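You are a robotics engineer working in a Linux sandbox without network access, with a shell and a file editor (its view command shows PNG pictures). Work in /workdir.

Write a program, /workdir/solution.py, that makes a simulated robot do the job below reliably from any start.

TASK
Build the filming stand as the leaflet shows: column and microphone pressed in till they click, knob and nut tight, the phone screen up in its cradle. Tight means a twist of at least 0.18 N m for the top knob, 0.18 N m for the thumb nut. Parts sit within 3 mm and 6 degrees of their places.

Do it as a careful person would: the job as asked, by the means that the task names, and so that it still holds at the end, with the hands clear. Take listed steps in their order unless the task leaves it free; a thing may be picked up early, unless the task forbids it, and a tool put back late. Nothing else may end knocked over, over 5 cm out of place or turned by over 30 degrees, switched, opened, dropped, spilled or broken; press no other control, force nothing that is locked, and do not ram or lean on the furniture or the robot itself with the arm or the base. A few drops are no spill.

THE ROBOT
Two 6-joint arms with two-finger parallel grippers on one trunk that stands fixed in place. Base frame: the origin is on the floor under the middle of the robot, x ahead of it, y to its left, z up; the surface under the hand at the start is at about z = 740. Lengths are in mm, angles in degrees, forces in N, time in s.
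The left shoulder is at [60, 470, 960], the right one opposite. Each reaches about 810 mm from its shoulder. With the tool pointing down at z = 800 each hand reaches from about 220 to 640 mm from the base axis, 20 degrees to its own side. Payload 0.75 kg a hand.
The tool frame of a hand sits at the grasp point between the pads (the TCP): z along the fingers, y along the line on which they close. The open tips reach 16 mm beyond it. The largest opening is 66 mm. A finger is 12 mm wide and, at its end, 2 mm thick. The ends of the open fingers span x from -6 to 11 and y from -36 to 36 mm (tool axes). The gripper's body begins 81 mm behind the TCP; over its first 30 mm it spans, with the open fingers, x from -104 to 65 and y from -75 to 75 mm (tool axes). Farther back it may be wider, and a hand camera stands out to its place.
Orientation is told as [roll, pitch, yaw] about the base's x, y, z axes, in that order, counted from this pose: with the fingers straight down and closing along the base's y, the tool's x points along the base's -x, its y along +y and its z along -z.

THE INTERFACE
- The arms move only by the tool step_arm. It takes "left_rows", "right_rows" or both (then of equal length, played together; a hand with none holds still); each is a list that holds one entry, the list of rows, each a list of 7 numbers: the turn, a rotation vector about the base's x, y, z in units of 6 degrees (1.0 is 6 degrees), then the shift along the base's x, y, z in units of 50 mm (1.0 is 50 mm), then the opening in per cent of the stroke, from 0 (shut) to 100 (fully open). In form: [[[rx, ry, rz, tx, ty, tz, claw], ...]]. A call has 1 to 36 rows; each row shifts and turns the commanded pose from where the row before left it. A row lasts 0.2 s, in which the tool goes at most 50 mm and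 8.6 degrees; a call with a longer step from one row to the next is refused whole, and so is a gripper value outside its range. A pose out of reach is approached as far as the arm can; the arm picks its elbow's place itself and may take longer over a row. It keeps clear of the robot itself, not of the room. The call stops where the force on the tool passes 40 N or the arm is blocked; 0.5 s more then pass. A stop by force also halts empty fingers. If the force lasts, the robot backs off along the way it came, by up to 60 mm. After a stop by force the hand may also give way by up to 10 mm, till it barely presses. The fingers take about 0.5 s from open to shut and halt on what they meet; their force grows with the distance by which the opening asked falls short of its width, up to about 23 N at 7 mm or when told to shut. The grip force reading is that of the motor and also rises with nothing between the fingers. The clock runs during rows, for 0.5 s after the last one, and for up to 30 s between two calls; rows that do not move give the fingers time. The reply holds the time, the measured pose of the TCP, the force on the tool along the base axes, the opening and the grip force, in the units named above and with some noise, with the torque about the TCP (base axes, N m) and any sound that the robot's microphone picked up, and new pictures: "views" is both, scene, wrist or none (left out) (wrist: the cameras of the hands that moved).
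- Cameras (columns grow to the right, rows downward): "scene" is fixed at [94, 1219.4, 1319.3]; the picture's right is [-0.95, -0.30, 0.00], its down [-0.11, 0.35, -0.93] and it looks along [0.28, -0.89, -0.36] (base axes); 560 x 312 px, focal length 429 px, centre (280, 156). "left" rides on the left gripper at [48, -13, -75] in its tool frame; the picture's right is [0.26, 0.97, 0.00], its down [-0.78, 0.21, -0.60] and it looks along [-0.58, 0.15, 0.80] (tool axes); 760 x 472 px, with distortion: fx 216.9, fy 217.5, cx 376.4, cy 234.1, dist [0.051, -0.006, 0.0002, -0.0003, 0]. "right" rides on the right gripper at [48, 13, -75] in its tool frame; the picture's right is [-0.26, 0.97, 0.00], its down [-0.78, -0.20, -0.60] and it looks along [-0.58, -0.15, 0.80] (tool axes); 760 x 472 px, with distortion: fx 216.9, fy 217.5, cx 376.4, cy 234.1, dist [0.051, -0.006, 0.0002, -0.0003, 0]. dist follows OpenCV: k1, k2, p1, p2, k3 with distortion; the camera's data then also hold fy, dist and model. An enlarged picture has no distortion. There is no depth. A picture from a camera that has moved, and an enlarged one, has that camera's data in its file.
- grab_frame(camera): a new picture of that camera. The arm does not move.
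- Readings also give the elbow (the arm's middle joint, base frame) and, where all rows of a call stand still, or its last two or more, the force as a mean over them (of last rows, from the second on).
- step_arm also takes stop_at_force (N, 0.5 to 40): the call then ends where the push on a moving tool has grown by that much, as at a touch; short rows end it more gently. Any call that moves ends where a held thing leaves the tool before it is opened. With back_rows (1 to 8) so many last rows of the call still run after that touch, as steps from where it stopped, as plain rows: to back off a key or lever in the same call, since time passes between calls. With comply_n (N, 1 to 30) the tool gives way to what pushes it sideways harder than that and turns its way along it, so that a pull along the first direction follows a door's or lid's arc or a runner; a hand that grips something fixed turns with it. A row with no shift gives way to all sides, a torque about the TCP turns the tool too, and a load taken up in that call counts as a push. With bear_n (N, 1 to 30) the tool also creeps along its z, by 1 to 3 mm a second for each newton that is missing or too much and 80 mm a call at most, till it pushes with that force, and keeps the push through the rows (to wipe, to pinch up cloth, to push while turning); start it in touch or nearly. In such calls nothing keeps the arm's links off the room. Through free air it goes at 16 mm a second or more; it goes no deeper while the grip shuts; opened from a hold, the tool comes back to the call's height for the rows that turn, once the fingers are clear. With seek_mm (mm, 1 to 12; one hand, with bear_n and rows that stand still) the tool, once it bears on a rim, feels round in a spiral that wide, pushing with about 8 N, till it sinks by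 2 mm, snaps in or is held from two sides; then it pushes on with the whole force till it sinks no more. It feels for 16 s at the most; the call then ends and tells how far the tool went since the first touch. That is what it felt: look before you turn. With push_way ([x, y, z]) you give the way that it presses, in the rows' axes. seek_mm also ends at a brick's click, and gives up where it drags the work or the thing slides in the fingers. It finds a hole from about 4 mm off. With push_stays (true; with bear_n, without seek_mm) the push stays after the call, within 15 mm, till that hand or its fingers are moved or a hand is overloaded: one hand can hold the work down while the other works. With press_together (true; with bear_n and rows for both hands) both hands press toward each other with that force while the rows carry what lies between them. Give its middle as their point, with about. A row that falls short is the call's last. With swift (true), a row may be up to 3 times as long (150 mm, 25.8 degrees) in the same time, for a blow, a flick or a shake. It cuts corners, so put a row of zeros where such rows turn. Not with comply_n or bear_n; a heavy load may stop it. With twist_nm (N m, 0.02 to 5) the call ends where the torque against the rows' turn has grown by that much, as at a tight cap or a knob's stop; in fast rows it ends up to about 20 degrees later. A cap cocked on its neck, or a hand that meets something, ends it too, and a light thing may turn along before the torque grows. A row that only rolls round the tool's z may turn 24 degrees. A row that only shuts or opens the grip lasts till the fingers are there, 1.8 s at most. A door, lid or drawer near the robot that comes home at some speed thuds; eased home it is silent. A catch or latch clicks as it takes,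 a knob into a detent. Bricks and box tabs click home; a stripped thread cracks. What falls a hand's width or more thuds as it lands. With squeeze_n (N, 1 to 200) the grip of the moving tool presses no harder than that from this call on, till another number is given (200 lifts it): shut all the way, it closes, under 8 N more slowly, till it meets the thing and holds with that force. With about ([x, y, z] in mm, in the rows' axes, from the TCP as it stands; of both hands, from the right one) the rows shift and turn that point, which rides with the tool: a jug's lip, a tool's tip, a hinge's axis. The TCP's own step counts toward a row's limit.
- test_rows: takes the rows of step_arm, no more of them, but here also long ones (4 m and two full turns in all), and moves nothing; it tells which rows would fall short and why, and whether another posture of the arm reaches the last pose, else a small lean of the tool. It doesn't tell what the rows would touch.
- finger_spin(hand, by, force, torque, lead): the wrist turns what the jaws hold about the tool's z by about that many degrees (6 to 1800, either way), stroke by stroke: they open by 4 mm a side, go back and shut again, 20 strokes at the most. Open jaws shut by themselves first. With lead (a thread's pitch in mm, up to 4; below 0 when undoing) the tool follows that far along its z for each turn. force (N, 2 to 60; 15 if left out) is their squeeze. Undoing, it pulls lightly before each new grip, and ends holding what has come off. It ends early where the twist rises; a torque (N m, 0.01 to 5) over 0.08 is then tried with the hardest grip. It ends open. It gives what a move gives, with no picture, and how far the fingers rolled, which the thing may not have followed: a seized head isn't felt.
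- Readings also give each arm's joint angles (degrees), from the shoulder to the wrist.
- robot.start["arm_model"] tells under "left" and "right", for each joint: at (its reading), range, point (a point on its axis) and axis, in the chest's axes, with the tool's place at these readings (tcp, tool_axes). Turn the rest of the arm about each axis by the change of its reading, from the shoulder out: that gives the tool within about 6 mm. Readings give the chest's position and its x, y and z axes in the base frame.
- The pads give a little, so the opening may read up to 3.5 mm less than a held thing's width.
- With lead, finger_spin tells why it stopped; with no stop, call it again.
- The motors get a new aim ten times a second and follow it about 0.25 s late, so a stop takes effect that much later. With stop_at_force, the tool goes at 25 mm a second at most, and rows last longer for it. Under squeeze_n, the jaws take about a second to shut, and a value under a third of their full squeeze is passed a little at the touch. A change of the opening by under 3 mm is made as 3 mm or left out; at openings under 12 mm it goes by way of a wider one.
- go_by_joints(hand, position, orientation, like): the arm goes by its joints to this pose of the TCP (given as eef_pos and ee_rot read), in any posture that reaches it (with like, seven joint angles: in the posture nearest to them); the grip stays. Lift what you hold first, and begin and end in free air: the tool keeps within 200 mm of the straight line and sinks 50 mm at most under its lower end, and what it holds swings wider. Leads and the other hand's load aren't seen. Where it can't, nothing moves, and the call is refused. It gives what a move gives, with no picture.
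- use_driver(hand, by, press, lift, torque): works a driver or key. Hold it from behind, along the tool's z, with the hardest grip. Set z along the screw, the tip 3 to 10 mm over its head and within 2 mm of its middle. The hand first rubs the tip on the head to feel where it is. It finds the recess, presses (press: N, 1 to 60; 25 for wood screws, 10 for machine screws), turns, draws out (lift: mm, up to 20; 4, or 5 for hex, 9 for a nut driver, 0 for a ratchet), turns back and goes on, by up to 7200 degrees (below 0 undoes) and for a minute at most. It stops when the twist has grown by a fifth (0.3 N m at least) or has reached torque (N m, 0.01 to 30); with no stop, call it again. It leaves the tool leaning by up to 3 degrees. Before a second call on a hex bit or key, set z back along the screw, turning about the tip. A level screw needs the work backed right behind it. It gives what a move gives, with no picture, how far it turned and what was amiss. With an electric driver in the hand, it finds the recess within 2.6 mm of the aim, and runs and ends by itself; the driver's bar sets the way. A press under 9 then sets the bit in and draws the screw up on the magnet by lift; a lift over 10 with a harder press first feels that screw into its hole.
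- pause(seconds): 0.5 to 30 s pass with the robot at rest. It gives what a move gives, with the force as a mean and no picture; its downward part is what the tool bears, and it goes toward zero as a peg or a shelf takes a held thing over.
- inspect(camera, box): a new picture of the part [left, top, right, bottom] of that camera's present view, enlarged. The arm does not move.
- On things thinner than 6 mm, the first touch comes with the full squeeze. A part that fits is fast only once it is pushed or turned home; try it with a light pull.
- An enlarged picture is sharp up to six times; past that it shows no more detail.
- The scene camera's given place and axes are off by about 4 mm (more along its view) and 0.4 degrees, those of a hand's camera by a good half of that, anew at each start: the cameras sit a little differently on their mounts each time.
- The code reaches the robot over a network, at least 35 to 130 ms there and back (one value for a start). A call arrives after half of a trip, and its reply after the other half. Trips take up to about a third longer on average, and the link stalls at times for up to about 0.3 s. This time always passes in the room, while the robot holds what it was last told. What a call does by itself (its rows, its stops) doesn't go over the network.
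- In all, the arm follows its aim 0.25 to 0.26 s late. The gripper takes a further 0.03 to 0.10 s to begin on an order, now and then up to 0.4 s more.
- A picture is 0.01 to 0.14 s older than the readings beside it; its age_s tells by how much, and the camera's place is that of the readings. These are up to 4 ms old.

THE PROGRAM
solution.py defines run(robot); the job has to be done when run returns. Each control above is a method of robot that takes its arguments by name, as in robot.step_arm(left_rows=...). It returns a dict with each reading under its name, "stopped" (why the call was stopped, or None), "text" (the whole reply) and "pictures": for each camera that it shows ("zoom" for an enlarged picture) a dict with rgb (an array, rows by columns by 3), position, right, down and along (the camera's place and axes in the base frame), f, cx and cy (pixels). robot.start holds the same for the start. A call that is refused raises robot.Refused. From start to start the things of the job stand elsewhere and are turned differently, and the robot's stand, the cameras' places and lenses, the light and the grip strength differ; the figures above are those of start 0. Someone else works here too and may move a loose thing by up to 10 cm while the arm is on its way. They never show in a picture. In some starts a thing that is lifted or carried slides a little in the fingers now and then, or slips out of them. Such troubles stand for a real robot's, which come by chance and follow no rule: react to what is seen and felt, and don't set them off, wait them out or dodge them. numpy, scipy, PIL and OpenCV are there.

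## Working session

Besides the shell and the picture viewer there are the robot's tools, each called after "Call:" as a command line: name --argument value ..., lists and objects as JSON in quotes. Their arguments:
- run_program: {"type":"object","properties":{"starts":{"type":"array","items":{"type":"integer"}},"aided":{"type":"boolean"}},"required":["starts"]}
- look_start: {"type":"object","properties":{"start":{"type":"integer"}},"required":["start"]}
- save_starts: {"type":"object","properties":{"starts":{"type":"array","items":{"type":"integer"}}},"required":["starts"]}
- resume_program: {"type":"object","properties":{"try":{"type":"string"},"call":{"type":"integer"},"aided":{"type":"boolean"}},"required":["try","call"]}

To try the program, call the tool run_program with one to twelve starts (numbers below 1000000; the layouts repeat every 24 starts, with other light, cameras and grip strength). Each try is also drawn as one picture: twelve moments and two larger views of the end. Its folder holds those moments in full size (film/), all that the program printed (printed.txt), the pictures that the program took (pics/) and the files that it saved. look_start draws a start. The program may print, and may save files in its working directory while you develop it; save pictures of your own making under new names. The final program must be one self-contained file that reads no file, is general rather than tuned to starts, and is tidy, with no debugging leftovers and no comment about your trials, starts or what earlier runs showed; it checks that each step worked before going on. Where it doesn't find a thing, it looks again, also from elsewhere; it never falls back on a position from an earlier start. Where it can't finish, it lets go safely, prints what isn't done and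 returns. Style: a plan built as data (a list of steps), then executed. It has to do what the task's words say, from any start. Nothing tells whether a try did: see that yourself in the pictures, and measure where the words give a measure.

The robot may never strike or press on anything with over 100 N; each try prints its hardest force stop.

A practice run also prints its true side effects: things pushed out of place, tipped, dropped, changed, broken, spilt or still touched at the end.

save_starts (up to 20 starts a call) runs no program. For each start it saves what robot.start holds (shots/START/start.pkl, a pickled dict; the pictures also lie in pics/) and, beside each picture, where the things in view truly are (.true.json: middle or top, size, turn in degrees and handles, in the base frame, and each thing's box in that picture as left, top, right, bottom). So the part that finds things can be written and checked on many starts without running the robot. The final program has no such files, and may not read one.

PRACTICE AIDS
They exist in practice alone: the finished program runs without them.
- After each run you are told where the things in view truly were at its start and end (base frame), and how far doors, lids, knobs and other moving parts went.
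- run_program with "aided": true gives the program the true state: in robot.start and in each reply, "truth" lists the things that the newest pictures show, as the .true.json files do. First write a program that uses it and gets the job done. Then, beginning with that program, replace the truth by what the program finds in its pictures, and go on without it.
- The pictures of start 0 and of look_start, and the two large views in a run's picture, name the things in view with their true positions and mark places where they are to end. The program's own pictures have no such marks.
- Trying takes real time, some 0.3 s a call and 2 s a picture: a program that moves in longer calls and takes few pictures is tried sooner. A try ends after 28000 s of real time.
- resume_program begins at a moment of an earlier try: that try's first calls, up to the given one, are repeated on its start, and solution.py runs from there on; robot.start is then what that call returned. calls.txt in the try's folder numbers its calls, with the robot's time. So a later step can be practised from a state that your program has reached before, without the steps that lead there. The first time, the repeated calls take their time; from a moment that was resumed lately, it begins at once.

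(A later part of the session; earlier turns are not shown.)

```bash
cd /workdir && cat src/d_kin.py && cat src/b_parts.py
```

```text
# ---------------------------------------------------------------------------
# Kinematics of one arm, from its shoulder: waist, shoulder, elbow, forearm roll, wrist pitch, wrist roll
# ---------------------------------------------------------------------------
UPPER_ARM, FOREARM, HAND = np.array([60.0, 0.0, 300.0]), 300.0, 199.7
JOINT_AXES, JOINT_OFFSETS = (2, 1, 1, 0, 1, 0), (0 * X, 0 * X, UPPER_ARM, 0 * X, FOREARM * X, 0 * X)
TOOL = pose(HAND * X, spin(1, 90))
JOINT_LOW = np.array([-120, -80, 26, -160, 14, -167])
JOINT_HIGH = np.array([120, 66, 168, 160, 108, 167])


def frames(q):
    """The frames of the six joints, then that of the tool, for one posture or many."""
    angles = np.asarray(q, float) - (0, 0, 90, 0, 0, 0)
    T, result = np.eye(4), []
    for i, (axis, offset) in enumerate(zip(JOINT_AXES, JOINT_OFFSETS)):
        T = T @ shifted(spin(axis, angles[..., i]), offset)
        result.append(T)
    return result + [T @ TOOL]


def tool_pose(q):
    return frames(q)[-1]


def jacobian(q):
    """The tool's step (mm, degrees) for a degree of each joint."""
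    *joints, tool = frames(q)
    axes = np.array([T[:3, axis] for T, axis in zip(joints, JOINT_AXES)])
    levers = tool[:3, 3] - np.array([T[:3, 3] for T in joints])
    return np.vstack([np.radians(np.cross(axes, levers)).T, axes.T])


def weighing(q):
    """The torque (N m) on each joint from a newton that hangs at the elbow, at the wrist and at the tool."""
    chain = frames(q)
    return np.stack([np.stack([(np.cross(Z, chain[k][..., :3, 3] - T[..., :3, 3]) * T[..., :3, axis]).sum(-1) * (j < k)
                               for k in (2, 4, 6)], -1) for j, (T, axis) in enumerate(zip(chain, JOINT_AXES))], -2) / 1000


def joints_for(T):
    """Joint angles that put the tool at T (NaN out of reach), elbow up and wrist bent forward."""
    wrist = T[..., :3, 3] - HAND * T[..., :3, 2]
    upper, span = norm(UPPER_ARM), np.linalg.norm(wrist, axis=-1)
    span = np.where((span > 60) & (span < upper + FOREARM), span, np.nan)
    rise = np.arcsin(wrist[..., 2] / span)
    lean = 90 - np.degrees(rise + np.arccos((upper ** 2 + span ** 2 - FOREARM ** 2) / (2 * upper * span)))
    droop = np.degrees(np.arccos((FOREARM ** 2 + span ** 2 - upper ** 2) / (2 * FOREARM * span)) - rise)
    waist = np.degrees(np.arctan2(wrist[..., 1], wrist[..., 0]))
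    shoulder = lean - np.degrees(np.arctan2(UPPER_ARM[0], UPPER_ARM[2]))
    W = spin(1, -droop) @ spin(2, -waist) @ T @ spin(1, -90)
    roll, pitch, twirl = np.degrees([np.arctan2(W[..., 1, 0], -W[..., 2, 0]), np.arccos(W[..., 0, 0].clip(-1, 1)),
                                     np.arctan2(W[..., 0, 1], W[..., 0, 2])])
    return np.stack([waist, shoulder, droop + 90 - shoulder, roll, pitch, twirl], -1)


def paced(path, rows):
    """The postures, a row each, along a path whose pieces are to take so many rows."""
    clock = np.concatenate([[0], np.cumsum(np.nan_to_num(rows) + 1e-4)])
    ticks = np.linspace(0, clock[-1], int(clock[-1]) + 2)[1:]
    return np.stack([np.interp(ticks, clock, joint) for joint in path.T], 1)


def leeway(q):
    """How many degrees the joints keep from their limits (below 0 beyond them or out of reach)."""
    return np.nan_to_num(np.minimum(q - JOINT_LOW, JOINT_HIGH - q).min(-1), nan=-99.0)
# ---------------------------------------------------------------------------
# The things of the job. The world frame lies in the middle of the mat's top, x away from the robot.
# A part's frame is upright and unturned when the part is built in; its origin is under its (main) hole.
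# ---------------------------------------------------------------------------
MAT_HALF = np.array([150.0, 400.0])
MAT_HEIGHT, TABLE_LEVEL, TABLE_FRONT = 746.0, -6.0, -190.0
COLUMN_AT, MIC_AT = np.array([55.1, 0.0]), np.array([55.1, -61.9])
LAMP_HOLE, BOOM_STUD, CRADLE_AT, PITCH = np.array([-53.7, 95.8]), 55.2, -89.8, 1.25


def mat_shape(grid):
    shape = Shape(2.0).loop(rect(-149.8, 149.8, -399.8, 399.8, 0))
    for x in range(-130, 131, 20) if grid else ():
        shape.line((x, -380, 0), (x, 380, 0), LINE)
    for y in range(-380, 381, 20) if grid else ():
        shape.line((-130, y, 0), (130, y, 0), LINE)
    return shape


def base_shape():
    return (Shape().post(169, 0, 11.7, foot=False).loop(rect(-76.1, 22.1, -72.9, 72.9, 11.8), LINE)
            .post(39.4, 11.7, 41.6, *COLUMN_AT).loop(square(20.3, 41.6, *COLUMN_AT))
            .post(23.5, 11.7, 29.6, *MIC_AT).ring(3.1, 29.6, *MIC_AT))


def column_shape():
    return (Shape().prism(square(17.1, 0), square(20.1, 1.5)).post(20.1, 1.5, 27.6, foot=False)
            .post(29.5, 27.6, 33.4).post(20.1, 33.4, 193.2, foot=False)
            .prism(square(20.1, 193.2), square(16, 195.4), foot=False)
            .lathe([(3.86, 195.4), (3.86, 216.6), (3.0, 217.7)], [2]))


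def mic_shape():
    return (Shape().rod(2.9, 0, 13.8, rings=[0]).rod(6.85, 13.8, 43.6, rings=[0])
            .lathe([(7.2, 43.6), (11.3, 47.9), (11.3, 65.5), (8.2, 70.6), (2.5, 73.8)], [0]))


def spacer_shape(height):
    return Shape().post(29.6, 0, height - 0.4).loop(square(20.6, height - 0.4))


def yoke_shape():
    shape = Shape().solid(rect(-17, 17, -76, 76, 0) + rect(-17, 17, -76, 76, 15.6)).loop(square(20.2, 15.6))
    corners = [(17, -116.9), (17, 116.9), (-74.9, 116.9), (-74.9, 75.1), (-17, 75.1), (-17, -75.1), (-74.9, -75.1),
               (-74.9, -116.9)]
    for z in (0.1, 15.6):
        shape.loop([(x, y, z) for x, y in corners])
    for x, y in corners:
        shape.line((x, y, 0), (x, y, 15.6))
    for side in (-1, 1):
        arm = (-74.9, 17, side * 75.1, side * 116.9)
        shape.solid(rect(*arm, 0) + rect(*arm, 15.6)).ring(14.8, 15.6, LAMP_HOLE[0], side * LAMP_HOLE[1])
    return shape


def boom_shape():
    shape = Shape().box(-114.6, 75, -15.8, 15.8, 0.1, 15.6).loop(square(20.2, 15.6))
    shape.lathe([(3.86, 15.6), (3.86, 55), (3.0, 56)], [0, 2], BOOM_STUD)
    for x in (CRADLE_AT - 14, CRADLE_AT + 14):
        shape.rod(3.8, 15.6, 21.5, x, rings=[0])
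    return shape


def disc_shape(radius, height, hole):
    return Shape().rod(radius, 0, height).ring(hole, height)


def knob_shape():
    dome = [(15 * np.cos(a), 17 + 6.8 * np.sin(a)) for a in np.radians(np.linspace(0, 80, 6))]
    return Shape().rod(8.5, 0, 4, rings=[0]).rod(15.7, 4, 17).lathe(dome)


def nut_shape():
    return Shape().rod(8.7, 0, 3.6, rings=[0]).rod(12.75, 3.6, 15.9).ring(4.1, 15.9)


def lamp_shape():
    return (Shape().lathe([(1, 0), (13.5, 0), (14.75, 1.3), (14.75, 23.6)]).rod(20, 23.6, 28.8)
            .lathe([(17, 28.8), (17, 43), (16.6, 44.5), (15.5, 45.6), (14, 46)]).ring(5, 46.2))


def cradle_shape():
    shape = Shape().solid(rect(-28.7, 28.7, -60, 60, 0) + rect(-28.7, 28.7, -60, 60, 7.8))
    wall = [(-31.5, 31), (-31.5, 62.4), (31.5, 62.4), (31.5, 31), (28.8, 31), (28.8, 59.8), (-28.8, 59.8), (-28.8, 31)]
    for side in (-1, 1):
        for z in (0.1, 7.8):
            shape.line((side * 28.7, -31, z), (side * 28.7, 31, z))
        shape.ring(4.2, 7.8, side * 14).loop(rect(-20, 20, side * 31, side * 52.5, 7.8))
        shape.loop([(x, side * y, 14.7) for x, y in wall])
        for x, y in wall[:4]:
            shape.line((x, side * y, 0), (x, side * y, 14.7))
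        for (x0, y0), (x1, y1) in zip(wall[:3], wall[1:4]):
            shape.line((x0, side * y0, 0.1), (x1, side * y1, 0.1))
        for x0, x1, y0 in ((-31.5, -28.8, 31), (28.8, 31.5, 31), (-31.5, 31.5, 59.8)):
            shape.solid(rect(x0, x1, side * y0, side * 62.4, 0) + rect(x0, x1, side * y0, side * 62.4, 14.7))
    return shape


def phone_shape():
    shape = Shape().box(-27.6, 27.6, -58.5, 58.5, 0.6, 8.4).ring(4.2, 8.7, 0, -49.5)
    return shape.line((-26, -40.2, 8.7), (26, -40.2, 8.7)).line((-26, 52.7, 8.7), (26, 52.7, 8.7))


def slab(x0, x1, y0, y1, z0, z1, **options):
    return Shape(**options).solid(rect(x0, x1, y0, y1, z0) + rect(x0, x1, y0, y1, z1))


SHAPES = {
    "base": base_shape(), "column": column_shape(), "microphone": mic_shape(),
    "short spacer": spacer_shape(55), "long spacer": spacer_shape(75), "yoke": yoke_shape(), "boom": boom_shape(),
    "washer": disc_shape(15, 9, 4.25), "weight": disc_shape(21, 11.9, 4.1), "knob": knob_shape(), "nut": nut_shape(),
    "lamp": lamp_shape(), "cradle": cradle_shape(), "phone": phone_shape(),
    "column rest": Shape().post(44, 0, 32).loop(square(21.4, 32)),
    "microphone rest": Shape().post(26, 0, 18).ring(3.5, 18),
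    "leaflet": Shape().solid(rect(-4, 250, -225, 225, 0) + rect(150, 250, -225, 225, 275)),
}


# The gripper in its tool frame. A finger's frame lies on its gripping face; side is +1 or -1 along y.
def finger_shape(side):
    tip = [(-1.3, 0, 15.8), (8.5, 0, 15.8), (-1.3, 2.5, 15.8), (8.5, 2.5, 15.8)]
    knee = [(-19, 4.5, -38), (18.5, 4.5, -38), (-19, 16, -38), (18.5, 22, -38)]
    heel = [(-25, 6, -54), (26, 6, -48), (26, 24, -48), (26, 6, -56), (26, 24, -56), (-22, 20, -54)]
    root = [(x, y, -79) for x in (-21, 21) for y in (7, 27)]
    shape = Shape(halo=1.8)
    for corners in (tip + knee, knee + heel + root):
        shape.solid([(x, side * y, z) for x, y, z in corners])
    return shape


def palm_shape(side):
    shape = Shape(halo=2.0, berth=4)
    for x0, x1, y0, y1, z0, z1 in ((-22, 22, -75, 75, -104, -79), (20, 34, -35, 35, -104, -79),
                                   (-39, 22, -23, 23, -215, -104), (-66, -38, -15, 15, -136, -104)):
        shape.solid(rect(x0, x1, y0, y1, z0) + rect(x0, x1, y0, y1, z1))
    shape.solid([(x, y, z) for x, z in ((-108, -116), (-99, -88), (-58, -108), (-69, -139)) for y in (-23, 23)])
    return shape.solid([(x, side * y, z) for x, z in ((44, -84), (54, -70), (67, -80), (58, -94), (34, -92))
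                        for y in (4, 26)])


FOREARM_SHAPE = slab(-30, 320, -28, 28, -26, 26, halo=2.0, berth=12)
UPPER_ARM_SHAPE = slab(-25, 85, -35, 35, 0, 330, halo=2.0, berth=12)

# What the arms keep clear of: the table, the wall at its right end, the robot's own stand (in its frame)
# and, till they are found, the room that the parts and the leaflet may take
TABLE_SHAPE = slab(TABLE_FRONT, 600, -700, 700, -60, TABLE_LEVEL).solid(
    rect(-150, 150, -400, 400, -60) + rect(-150, 150, -400, 400, 0))
WALL_SHAPE = slab(-700, 600, -800, -695, -60, 900)
STAND_SHAPE = slab(-300, 175, -620, 620, 600, 833).rod(95, 833, 910, 60, 470).rod(95, 833, 910, 60, -470)
UNSEEN_SHAPE = slab(-200, 250, -480, 480, 0, 230).solid(rect(168, 500, -350, 400, 0) + rect(320, 500, -350, 400, 275))

# A part's paints from its foot up (each reaches to that height), the turn about its z that changes nothing,
# and the ways in which it can rest (tilts about its x and y), the usual one first
KINDS = {
    "base": ({"dark": 99}, 360, [(0, 0)]),
    "yoke": ({"pale": 99}, 360, [(0, 0), (180, 0)]),
    "boom": ({"orange": 15.7, "pale": 99}, 360, [(0, 0), (90, 0), (-90, 0)]),
    "cradle": ({"dark": 99}, 180, [(0, 0), (180, 0)]),
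    "phone": ({"pale": 99}, 360, [(0, 0)]),
    "column rest": ({"wood": 99}, 90, [(0, 0)]),
    "column": ({"pale": 999}, 90, [(0, 91.7)]),
    "lamp": ({"dark": 23.7, "pale": 99}, 0, [(0, 0), (0, 77), (0, 101), (0, 180)]),
    "long spacer": ({"dark": 99}, 90, [(0, 0), (0, 90)]),
    "short spacer": ({"orange": 99}, 90, [(0, 0), (0, 90)]),
    "microphone rest": ({"wood": 99}, 90, [(0, 0)]),
    "microphone": ({"pale": 13.8, "dark": 43.6, "red": 99}, 0, [(0, 83)]),
    "weight": ({"pale": 99}, 0, [(0, 0), (0, 90)]),
    "knob": ({"dark": 99}, 0, [(0, 0), (0, 90), (0, 170)]),
    "washer": ({"pale": 99}, 0, [(0, 0), (0, 90)]),
    "nut": ({"brass": 99}, 0, [(0, 0), (0, 180), (0, 90)]),
}
```

```bash
cd /workdir && cat src/l_builder.py && cat src/m_plan.py
```

```text
# ---------------------------------------------------------------------------
# Handling parts
# ---------------------------------------------------------------------------
class Hands:
    def __init__(self, room, scout):
        self.room, self.scout, self.latest = room, scout, None

    @property
    def holder(self):
        return next((arm for arm in self.room.arms if arm.held), None)

    def approach(self, hold, goal):
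        """Takes the tool of a hold to a pose, with the other arm out of its way."""
        arm, q, self.latest = hold.arm, hold.arm.joints(goal), hold
        postures = np.vstack([hold.postures, np.linspace(arm.q, np.nan_to_num(q), 6)])
        room = clearance(arm.movers(postures, Arm.STROKE, arm.load), arm.other.bodies, 40)
        if room.min() > 25 or arm.other.hold:
            with suppress(Blocked):
                return self.room.travel(arm, q, hold.opening)
        if not arm.other.hold:
            self.scout.park(arm.other)
        self.room.travel(arm, q, hold.opening)

    def sight(self, arm, part, hold):
        """Measures afresh where a part lies that the open hand is near."""
        if part in self.room.built:
            merits = self.scout.study([arm], part, apply(part.world @ hold.grasp, PINCH), 45, (5, 3, 1.5, 0.8))
            found = merits[part] > FAIR_FIT
        else:
            found = self.scout.look_at(arm, part)
        if not found:
            raise Trouble(f"the {part.name} is not where it was")

    def reach_for(self, part, hold):
        """Brings the open fingers round a part."""
        arm = hold.arm
        self.approach(hold, shifted(part.world @ hold.grasp, BACK_OFF * hold.way))
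        self.sight(arm, part, hold)
        goal, arm.hold = part.world @ hold.grasp, hold
        for distance, pace in ((22, 10), (8, 6), (0, 4)):
            arm.glide(shifted(goal, distance * hold.way), pace)
        if norm(apply(arm.hand.T, PINCH) - apply(goal, PINCH)) > 1.4 and norm(arm.settle(goal, 1.2, 3, hold.way)) > 4:
            raise Trouble(f"the fingers don't get round the {part.name}")

    def shut(self, arm):
        arm.grip(0)
        if abs(arm.width - arm.hold.width) > 4:
            raise Trouble(f"the {arm.hold.part.name} is not between the fingers")

    def withdraw(self, arm):
        """Lets go and draws the hand back."""
        hold, part = arm.hold, arm.held
        arm.relax()
        if part:
            part.attach(None)
            arm.held = None
            arm.lag.reload()
        arm.grip(hold.opening)
        arm.glide(shifted(arm.hand.T, BACK_OFF * hold.way), 8)
        arm.relax()
        arm.hold = None

    def pick(self, part, hold):
        arm, lift = hold.arm, self.room.lift_for(part)
        self.reach_for(part, hold)
        seen = apply(inv(arm.hand.T) @ part.world, hold.grasp[:3, 3])
        self.shut(arm)
        part.parent, part.T, arm.held = arm.hand, shifted(inv(hold.grasp), seen * (1, 0, 1)), part
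        arm.lag.reload()
        arm.glide(shifted(arm.hand.T, lift * Z), 8)
        arm.hold = None

    def sits_right(self, hold):
        """Whether the held part lies in the fingers as the hold has it."""
        arm, part = hold.arm, hold.arm.held
        if arm.width < hold.width - 5 or not self.scout.look_at_load(arm):
            raise Trouble(f"the {part.name} has slipped")
        slip = part.T @ hold.grasp
        return norm(apply(slip, PINCH) - PINCH) < 4.5 and norm(turn_of(slip)) < 8

    def carry(self, part, first, last, height):
        """Brings a part so high over its next place; returns False if it shifts in the fingers on the way."""
        picked = not first.arm.held
        if picked:
            self.pick(part, first)
        part.T = part.T @ first.grasp @ inv(last.grasp)
        if picked and not self.sits_right(last):
            return False
        self.approach(last, shifted(last.part.T @ inv(part.T), height * Z))
        return self.sits_right(last)

    def set_down(self, hold):
        arm, part = hold.arm, hold.arm.held
        goal, arm.hold = hold.part.T @ inv(part.T), hold
        arm.glide(shifted(goal, 8 * Z), 8)
        arm.glide(shifted(goal, -3 * Z), 3, free=False)
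        self.withdraw(arm)
        part.T = hold.part.T
        if not self.scout.look_at(arm, part):
            raise Trouble(f"the {part.name} didn't stay where it was set down")

    def put_away(self, arm):
        """Sets down what an arm holds, wherever there is room."""
        part = arm.held
        holds = best_detour(part, [Held(arm)], [], self.room, self.room, True)[1]
        if holds is None:
            raise Trouble(f"there is no room to set the {part.name} down")
        first, last = holds
        part.T = part.T @ first.grasp @ inv(last.grasp)
        self.approach(last, shifted(last.part.T @ inv(part.T), LIFT * Z))
        self.set_down(last)

    def touch(self, part, hold):
        """Lays the hand on a built part, ready to press; returns the tool's pose."""
        self.reach_for(part, hold)
        self.shut(hold.arm)
        if hold.width == 0:
            hold.arm.glide(shifted(hold.arm.hand.T, -6 * Z), 2, free=False)
        return hold.arm.hand.T

    def back_out(self, arm):
        """Frees an arm from whatever it was at, keeping what it still holds."""
        if arm.held and arm.width < 3:
            self.room.things.remove(arm.held)
            arm.held = None
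        if arm.held and arm.hold:
            arm.glide(shifted(arm.hand.T, self.room.lift_for(arm.held, 0) * Z), 4, free=False)
        elif arm.hold:
            self.withdraw(arm)
        arm.hold = None
        arm.sync()


class Screwing:
    """A part on its thread, with the open fingers round it."""
    SHORT_STROKES = (22, 30, 14)

    def __init__(self, hands, seat, part, hold, twist):
        self.hands, self.seat, self.part, self.hold, self.twist = hands, seat, part, hold, twist
        self.height, self.unwatched, self.aside = gap(seat, part.T)[2], 0.0, None
        self.origin = self.place_by_readings()

    def place_by_readings(self):
        return tool_pose(self.hold.arm.joints(self.part.world @ self.hold.grasp))[:2, 3]

    def stroke(self, angle):
        part, hold = self.part, self.hold
        return hold.arm.stroke(part.world, part.world @ hold.grasp, min(angle, self.twist), hold.opening)

    def sight(self):
        part, hold = self.part, self.hold
        self.hands.sight(hold.arm, part, hold)
        note("drift", self.place_by_readings() - self.origin)
        if not norm(self.place_by_readings() - self.origin) < 9:
            raise Trouble(f"the stand gives way as the {part.name} is turned")
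        hold.arm.glide(part.world @ hold.grasp, 4)
        self.height, self.unwatched, self.aside = gap(self.seat, part.T)[2], 0.0, None

    def turn(self, angle):
        """One stroke with the hardest grip; returns its torque. After two turns, or a stroke that pulls the hand
        aside unlike the one before, the part is looked at afresh."""
        self.hands.shut(self.hold.arm)
        before, (torque, self.aside) = self.aside, self.stroke(angle)
        self.height, self.unwatched = self.height - PITCH * angle / 360, self.unwatched + angle
        self.part.T = self.hands.scout.seats[self.part] = shifted(self.seat, max(self.height, 0) * Z)
        if self.unwatched > 720 or (before is not None and norm(self.aside - before) > 3.5):
            self.sight()
        return torque

    def run_down(self):
        """Turns the part in long strokes till it is all but down."""
        torques = []
        while self.height > 0.8 and (len(torques) < 3 or torques[-1] < np.median(torques) + 0.12):
            if len(torques) * self.twist / 360 * PITCH > 20:
                raise Trouble(f"the {self.part.name} doesn't go down its thread")
            torques.append(self.turn(self.twist))
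            note("screw", self.height, torques[-1] - np.median(torques))

    def pull_tight(self, least):
        """Turns on in short strokes till three have met well over the least twist. The longer the part holds against
        the fingers, the less over it need be. What the joints' friction shows in strokes with open fingers is left out."""
        self.sight()
        friction, twists = np.median([self.stroke(angle)[0] for angle in self.SHORT_STROKES]), np.zeros(0)
        while len(twists) < 90 and (twists > 0.1).sum() < 30:
            twists = np.append(twists, self.turn(self.SHORT_STROKES[len(twists) % 3]) - friction)
            note("screw", self.height, twists[-1], "short")
            if (twists > least + max(0.08 - 0.004 * (twists > 0.1).sum(), 0)).sum() >= 3:
                return
        raise Trouble(f"the {self.part.name} doesn't get tight")


# ---------------------------------------------------------------------------
# Carrying out the steps
# ---------------------------------------------------------------------------
class Builder:
    TWISTS = (75, 50, 32, 20)

    def __init__(self, robot):
        arms = []
        for side in ("right", "left"):
            Arm(robot, side, arms)
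        self.room = Room(arms)
        self.scout = Scout(robot, self.room)
        self.hands = Hands(self.room, self.scout)
        self.placed, self.watchers, self.foreseen, self.clicks = {}, arms, False, 0

    def carry_out(self, step):
        """Does a step; after any trouble it looks round afresh and tries again, another way."""
        self.room.shunned = []
        for attempt in range(6):
            try:
                if attempt:
                    self.recover()
                return getattr(self, step.action)(step)
            except Trouble as trouble:
                print(f"Trouble in '{step.action} {step.part}': {trouble}")
        raise Trouble(f"'{step.action} {step.part}' failed again and again")

    def stand_back(self):
        for action in (self.hands.back_out, self.scout.park):
            for arm in sorted(self.room.arms, key=lambda arm: -arm.hand.place[2]):
                with suppress(Trouble):
                    action(arm)

    def recover(self):
        hands = self.hands
        self.room.shunned += [hands.latest] * bool(hands.latest)
        hands.latest, self.foreseen, self.watchers = None, False, []
        self.stand_back()
        self.scout.take_stock()
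        if hands.holder and not self.scout.look_at_load(hands.holder):
            hands.put_away(hands.holder)

    def retire(self):
        """Leaves the hands empty and clear of the work."""
        self.stand_back()
        if self.hands.holder:
            with suppress(Trouble):
                self.hands.put_away(self.hands.holder)
            self.stand_back()

    # Fitting

    def seats(self, room, step, part, arms, grasps=None):
        return [Holds(room, arm, part, room.seat(step)[1], step.clear + 20, drop, step.twist, grasps)
                for arm in arms for drop in {0, step.drop}]

    def picks(self, room, part):
        return [Holds(room, arm, part, part.world, room.lift_for(part)) for arm in room.arms]

    def foresee(self, steps):
        """Sets aside the parts that the stand will hem in before their turn comes."""
        room, then = self.room, copy(self.room)
        then.things, then.built = list(room.things), list(room.built)
        for step in steps:
            if step.action != "fit" or step in self.placed:
                continue
            for part in then.loose(step.part)[:1]:
                if norm(part.place - room.built[0].place) < 240:
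                    before, after = (min(best_carry(p)[0] for p in self.picks(r, part)) for r in (room, then))
                    if after > max(before + 40, 70):
                        holds = best_detour(part, self.picks(room, part), self.seats(then, step, part, room.arms),
                                            room, then)[1]
                        note("ASIDE", part.name, before, after, holds and holds[1].part.place)
                        if holds:
                            if self.hands.carry(part, *holds, LIFT):
                                self.hands.set_down(holds[1])
                            else:
                                self.hands.put_away(holds[0].arm)
                then.things.remove(part)
            then.built.append(Body(step.part, SHAPES[step.part], then.seat(step)[1]))
            then.things.append(then.built[-1])
        self.foreseen = True

    def choose(self, step):
        """The part for a step, the two holds of its next leg and whether that leg ends in its seat."""
        room, holder = self.room, self.hands.holder
        parts = [holder.held] if holder else room.loose(step.part)
        if not parts:
            raise Trouble(f"the {step.part} is nowhere to be seen")
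        picks = {part: [Held(holder)] if holder else self.picks(room, part) for part in parts}
        seats = self.seats(room, step, parts[0], room.arms)
        direct = self.seats(room, step, parts[0], [holder], picks[parts[0]][0].grasps) if holder else seats
        options = [(*best_carry(a, b), part, True) for part in parts for a in picks[part] for b in direct
                   if a.arm is b.arm]
        if holder and not Held(holder).is_firm:
            options = [(cost + 300, *rest) for cost, *rest in options]
        for part in parts:
            least = min(option[0] for option in options)
            if least > 130:
                cost, holds = best_detour(part, picks[part], seats, room, room, least == np.inf)
                options.append((cost + 40, holds, part, False))
        _, holds, part, final = min(options, key=lambda option: option[0])
        if holds is None:
            raise Trouble(f"no hand can bring the {step.part} to its place")
        return part, holds, final

    def bring(self, step):
        """Takes the step's part one leg of its way: into its seat, or to where a better grip can be had."""
        hands, room = self.hands, self.room
        part, (first, last), final = self.choose(step)
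        if not hands.carry(part, first, last, step.clear + 20 if final else LIFT):
            return
        if not final:
            return hands.set_down(last)
        fitting = Fitting(self.scout, step, room.seat(step)[0], last)
        last.arm.hold, self.clicks = last, sum(arm.clicks for arm in room.arms)
        height = fitting.run()
        hands.withdraw(last.arm)
        self.lodge(step, part, height, fitting.watchers)

    def lodge(self, step, part, height, watchers):
        """Notes that a part has been left so high over its seat, and which arms' cameras look at it."""
        part.parent, part.T = self.room.seat(step)[0], shifted(pose(step.seat), height * Z)
        self.placed[step], self.scout.seats[part], self.watchers = part, part.T, watchers
        self.room.built.append(part)

    def is_seated(self, step):
        """Checks the part that was let go in a step. If it doesn't sit right, it counts as loose again."""
        part = self.placed[step]
        miss = self.scout.gauge(step, part, self.watchers)
        note("GAUGE", step.part, miss)
        there = miss is not None and miss[2] > -3.5
        if there and norm(miss[:2]) < 2.2 and miss[2] < step.proud + 2 and np.abs(miss[3:5]).max() < 4:
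            self.scout.seats[part] = shifted(pose(step.seat), miss[2] * Z * (step.proud > 0))
            return True
        self.room.built.remove(self.placed.pop(step))
        part.attach(None)
        if not there:
            self.room.things.remove(part)
            raise Trouble(f"the {step.part} is not in its seat")
        return False

    def has_fallen_in(self, step):
        """Whether a part that is missing has dropped from the fingers into its seat."""
        due = sum(later.action == "fit" and later.part == step.part for later in PLAN[PLAN.index(step):])
        if step not in self.placed and len(self.room.loose(step.part)) < due:
            self.room.things.append(Body(step.part, SHAPES[step.part]))
            self.lodge(step, self.room.things[-1], step.proud, [])
            with suppress(Trouble):
                return self.is_seated(step)
        return False

    def fit(self, step):
        hands = self.hands
        if hands.holder and hands.holder.held.name != step.part:
            hands.put_away(hands.holder)
        if not hands.holder and self.has_fallen_in(step):
            return
        if not self.foreseen and not hands.holder:
            self.foresee(PLAN[PLAN.index(step):])
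        for _ in range(7):
            if step not in self.placed:
                self.bring(step)
            if step in self.placed and self.is_seated(step):
                return
        raise Trouble(f"the {step.part} doesn't get to its seat")

    # Pressing and tightening

    def fitted(self, step):
        """The step before this one and the part that was fitted in it, which is checked afresh after a trouble."""
        fitting = PLAN[PLAN.index(step) - 1]
        if not self.watchers:
            self.fit(fitting)
        return fitting, self.placed[fitting]

    def press(self, step):
        """Presses a part down, harder and harder, till it clicks."""
        room, (fitting, part) = self.room, self.fitted(step)

        def clicked():
            return sum(arm.clicks for arm in room.arms) > self.clicks

        if not clicked():
            options = [Holds(room, arm, part, part.world, 0, grasps=grasps_of(part.name, True)) for arm in room.arms]
            holds = min(map(best_carry, options), key=lambda option: option[0])[1]
            if holds is None:
                raise Trouble(f"no hand can press the {part.name}")
            arm, start = holds[0].arm, self.hands.touch(part, holds[0])
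            for force in range(4, 32, 3):
                sunk = arm.bear_down(start, force)
                note("press", force, sunk, arm.force, arm.width)
                if clicked() or sunk > 10 or norm(arm.force) > 32:
                    break
            self.hands.withdraw(arm)
        if not clicked():
            raise Trouble(f"the {part.name} didn't click")
        part.T = self.scout.seats[part] = pose(fitting.seat)

    def choose_turn(self, part, seat, height):
        """A hold for turning a part, the angle of its strokes, and a hold by which the other hand steadies the base."""
        room, base, found = self.room, self.room.built[0], {}
        options = [(arm, twist) for arm in room.arms for twist in self.TWISTS]

        def surcharge(i):
            arm, twist = options[i]
            cost, turns = best_carry(Holds(room, arm, part, seat, height, twist=twist, margin=5))
            if turns is None:
                return np.inf
            swept = [Body("arm", shape, T) for shape, poses in arm.movers(turns[0].postures[::2], turns[0].opening)
                     for T in poses]
            more, braces = best_carry(Holds(room, arm.other, base, base.world, 25, grasps=grasps_of("base", True),
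                                            keep_off=swept))
            found[i] = turns[0], twist, braces and braces[0]
            return cost + more

        i = cheapest([3000 / twist for _, twist in options], surcharge, 40)
        if i is None:
            raise Trouble(f"no hand can turn the {part.name}")
        return found[i]

    def tighten(self, step):
        """Screws a part down while the other hand holds the base down."""
        room, hands, (fitting, part) = self.room, self.hands, self.fitted(step)
        hold, twist, brace = self.choose_turn(part, room.seat(fitting)[1], max(part.T[2, 3] - fitting.seat[2], 0))
        note("TURN", desc(hold), twist, desc(brace), apply(brace.grasp, PINCH), part.T[2, 3] - fitting.seat[2])
        start = hands.touch(room.built[0], brace)
        for force in (7, 14, 21):
            brace.arm.bear_down(start, force)
        hands.reach_for(part, hold)
        screwing = Screwing(hands, pose(fitting.seat), part, hold, twist)
        screwing.run_down()
        screwing.pull_tight(step.torque)
        hands.withdraw(hold.arm)
        hands.withdraw(brace.arm)
        miss = self.scout.gauge(fitting, part, [hold.arm])
        note("GAUGE", miss)
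        if miss is None or miss[2] > 2:
            raise Trouble(f"the {part.name} is not down on its seat")
        self.stand_back()
# ---------------------------------------------------------------------------
# The plan
# ---------------------------------------------------------------------------
LEAN = 7.0
CORNERS, ALL_ROUND, SIDES = (45, 135, 225, 315), tuple(range(0, 360, 45)), (90, 270)


@dataclass(frozen=True)
class Step:
    """An action with a part. To fit it is to bring it to its seat, a place in its host's frame.

    Coming down, it is free till clear mm over its seat and is guided from gate mm on. girth is half the width of the
    peg that it puts in (below 0: of the hole that it puts over a peg). It may be let go drop mm over its seat."""
    action: str
    part: str
    host: str = ""
    seat: tuple = ()
    gate: float = 0.0
    clear: float = 0.0
    girth: float = 0.0
    bearings: tuple = ALL_ROUND
    chamfered: bool = True
    drop: float = 0.0
    proud: float = 0.0
    rocks: int = 2
    twist: float = 0.0
    span: float = 42.0
    torque: float = 0.0


PLAN = [
    Step("fit", "column", "base", (*COLUMN_AT, 14), 27.6, 27.6, 14, CORNERS, False, proud=2.5),
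    Step("press", "column"),
    Step("fit", "microphone", "base", (*MIC_AT, 15.8), 13.8, 13.8, 3, chamfered=False, proud=2.5),
    Step("press", "microphone"),
    Step("fit", "short spacer", "column", (0, 0, 33.8), 159.4, 184, -14, CORNERS, drop=45),
    Step("fit", "yoke", "column", (0, 0, 88.8), 104.4, 129, -14, CORNERS, rocks=8),
    Step("fit", "long spacer", "column", (0, 0, 104.8), 88.4, 113, -14, CORNERS, drop=35),
    Step("fit", "boom", "column", (0, 0, 179.8), 13.4, 38, -14, CORNERS, rocks=5),
    Step("fit", "washer", "column", (0, 0, 195.8), 21.9, 21.9, -4, drop=9),
    Step("fit", "knob", "column", (0, 0, 204.8), 12.9, 12.9, -4, proud=9, twist=20),
    Step("tighten", "knob", torque=0.18),
    Step("fit", "lamp", "yoke", (LAMP_HOLE[0], -LAMP_HOLE[1], -8), 23.7, 23.7, 14.5, chamfered=False),
    Step("fit", "lamp", "yoke", (*LAMP_HOLE, -8), 23.7, 23.7, 14.5, chamfered=False),
    Step("fit", "weight", "boom", (BOOM_STUD, 0, 15.8), 40.2, 40.2, -4, drop=27),
    Step("fit", "weight", "boom", (BOOM_STUD, 0, 27.8), 28.2, 28.2, -4, drop=15),
    Step("fit", "nut", "boom", (BOOM_STUD, 0, 39.8), 16.2, 16.2, -4, proud=13, twist=20),
    Step("tighten", "nut", torque=0.18),
    Step("fit", "cradle", "boom", (CRADLE_AT, 0, 15.8), 5.7, 5.7, -4, SIDES, span=70),
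    Step("fit", "phone", "cradle", (0, 0, 7.4), 6.9, 6.9, 25, (0, 180), span=70),
]


def run(robot):
    builder, left = Builder(robot), list(PLAN)
    try:
        builder.scout.survey()
        while left:
            builder.carry_out(left[0])
            left.pop(0)
    except Trouble as trouble:
        print(f"Giving up: {trouble}. Not done:", ", ".join(f"{step.action} {step.part}" for step in left))
    builder.retire()
```

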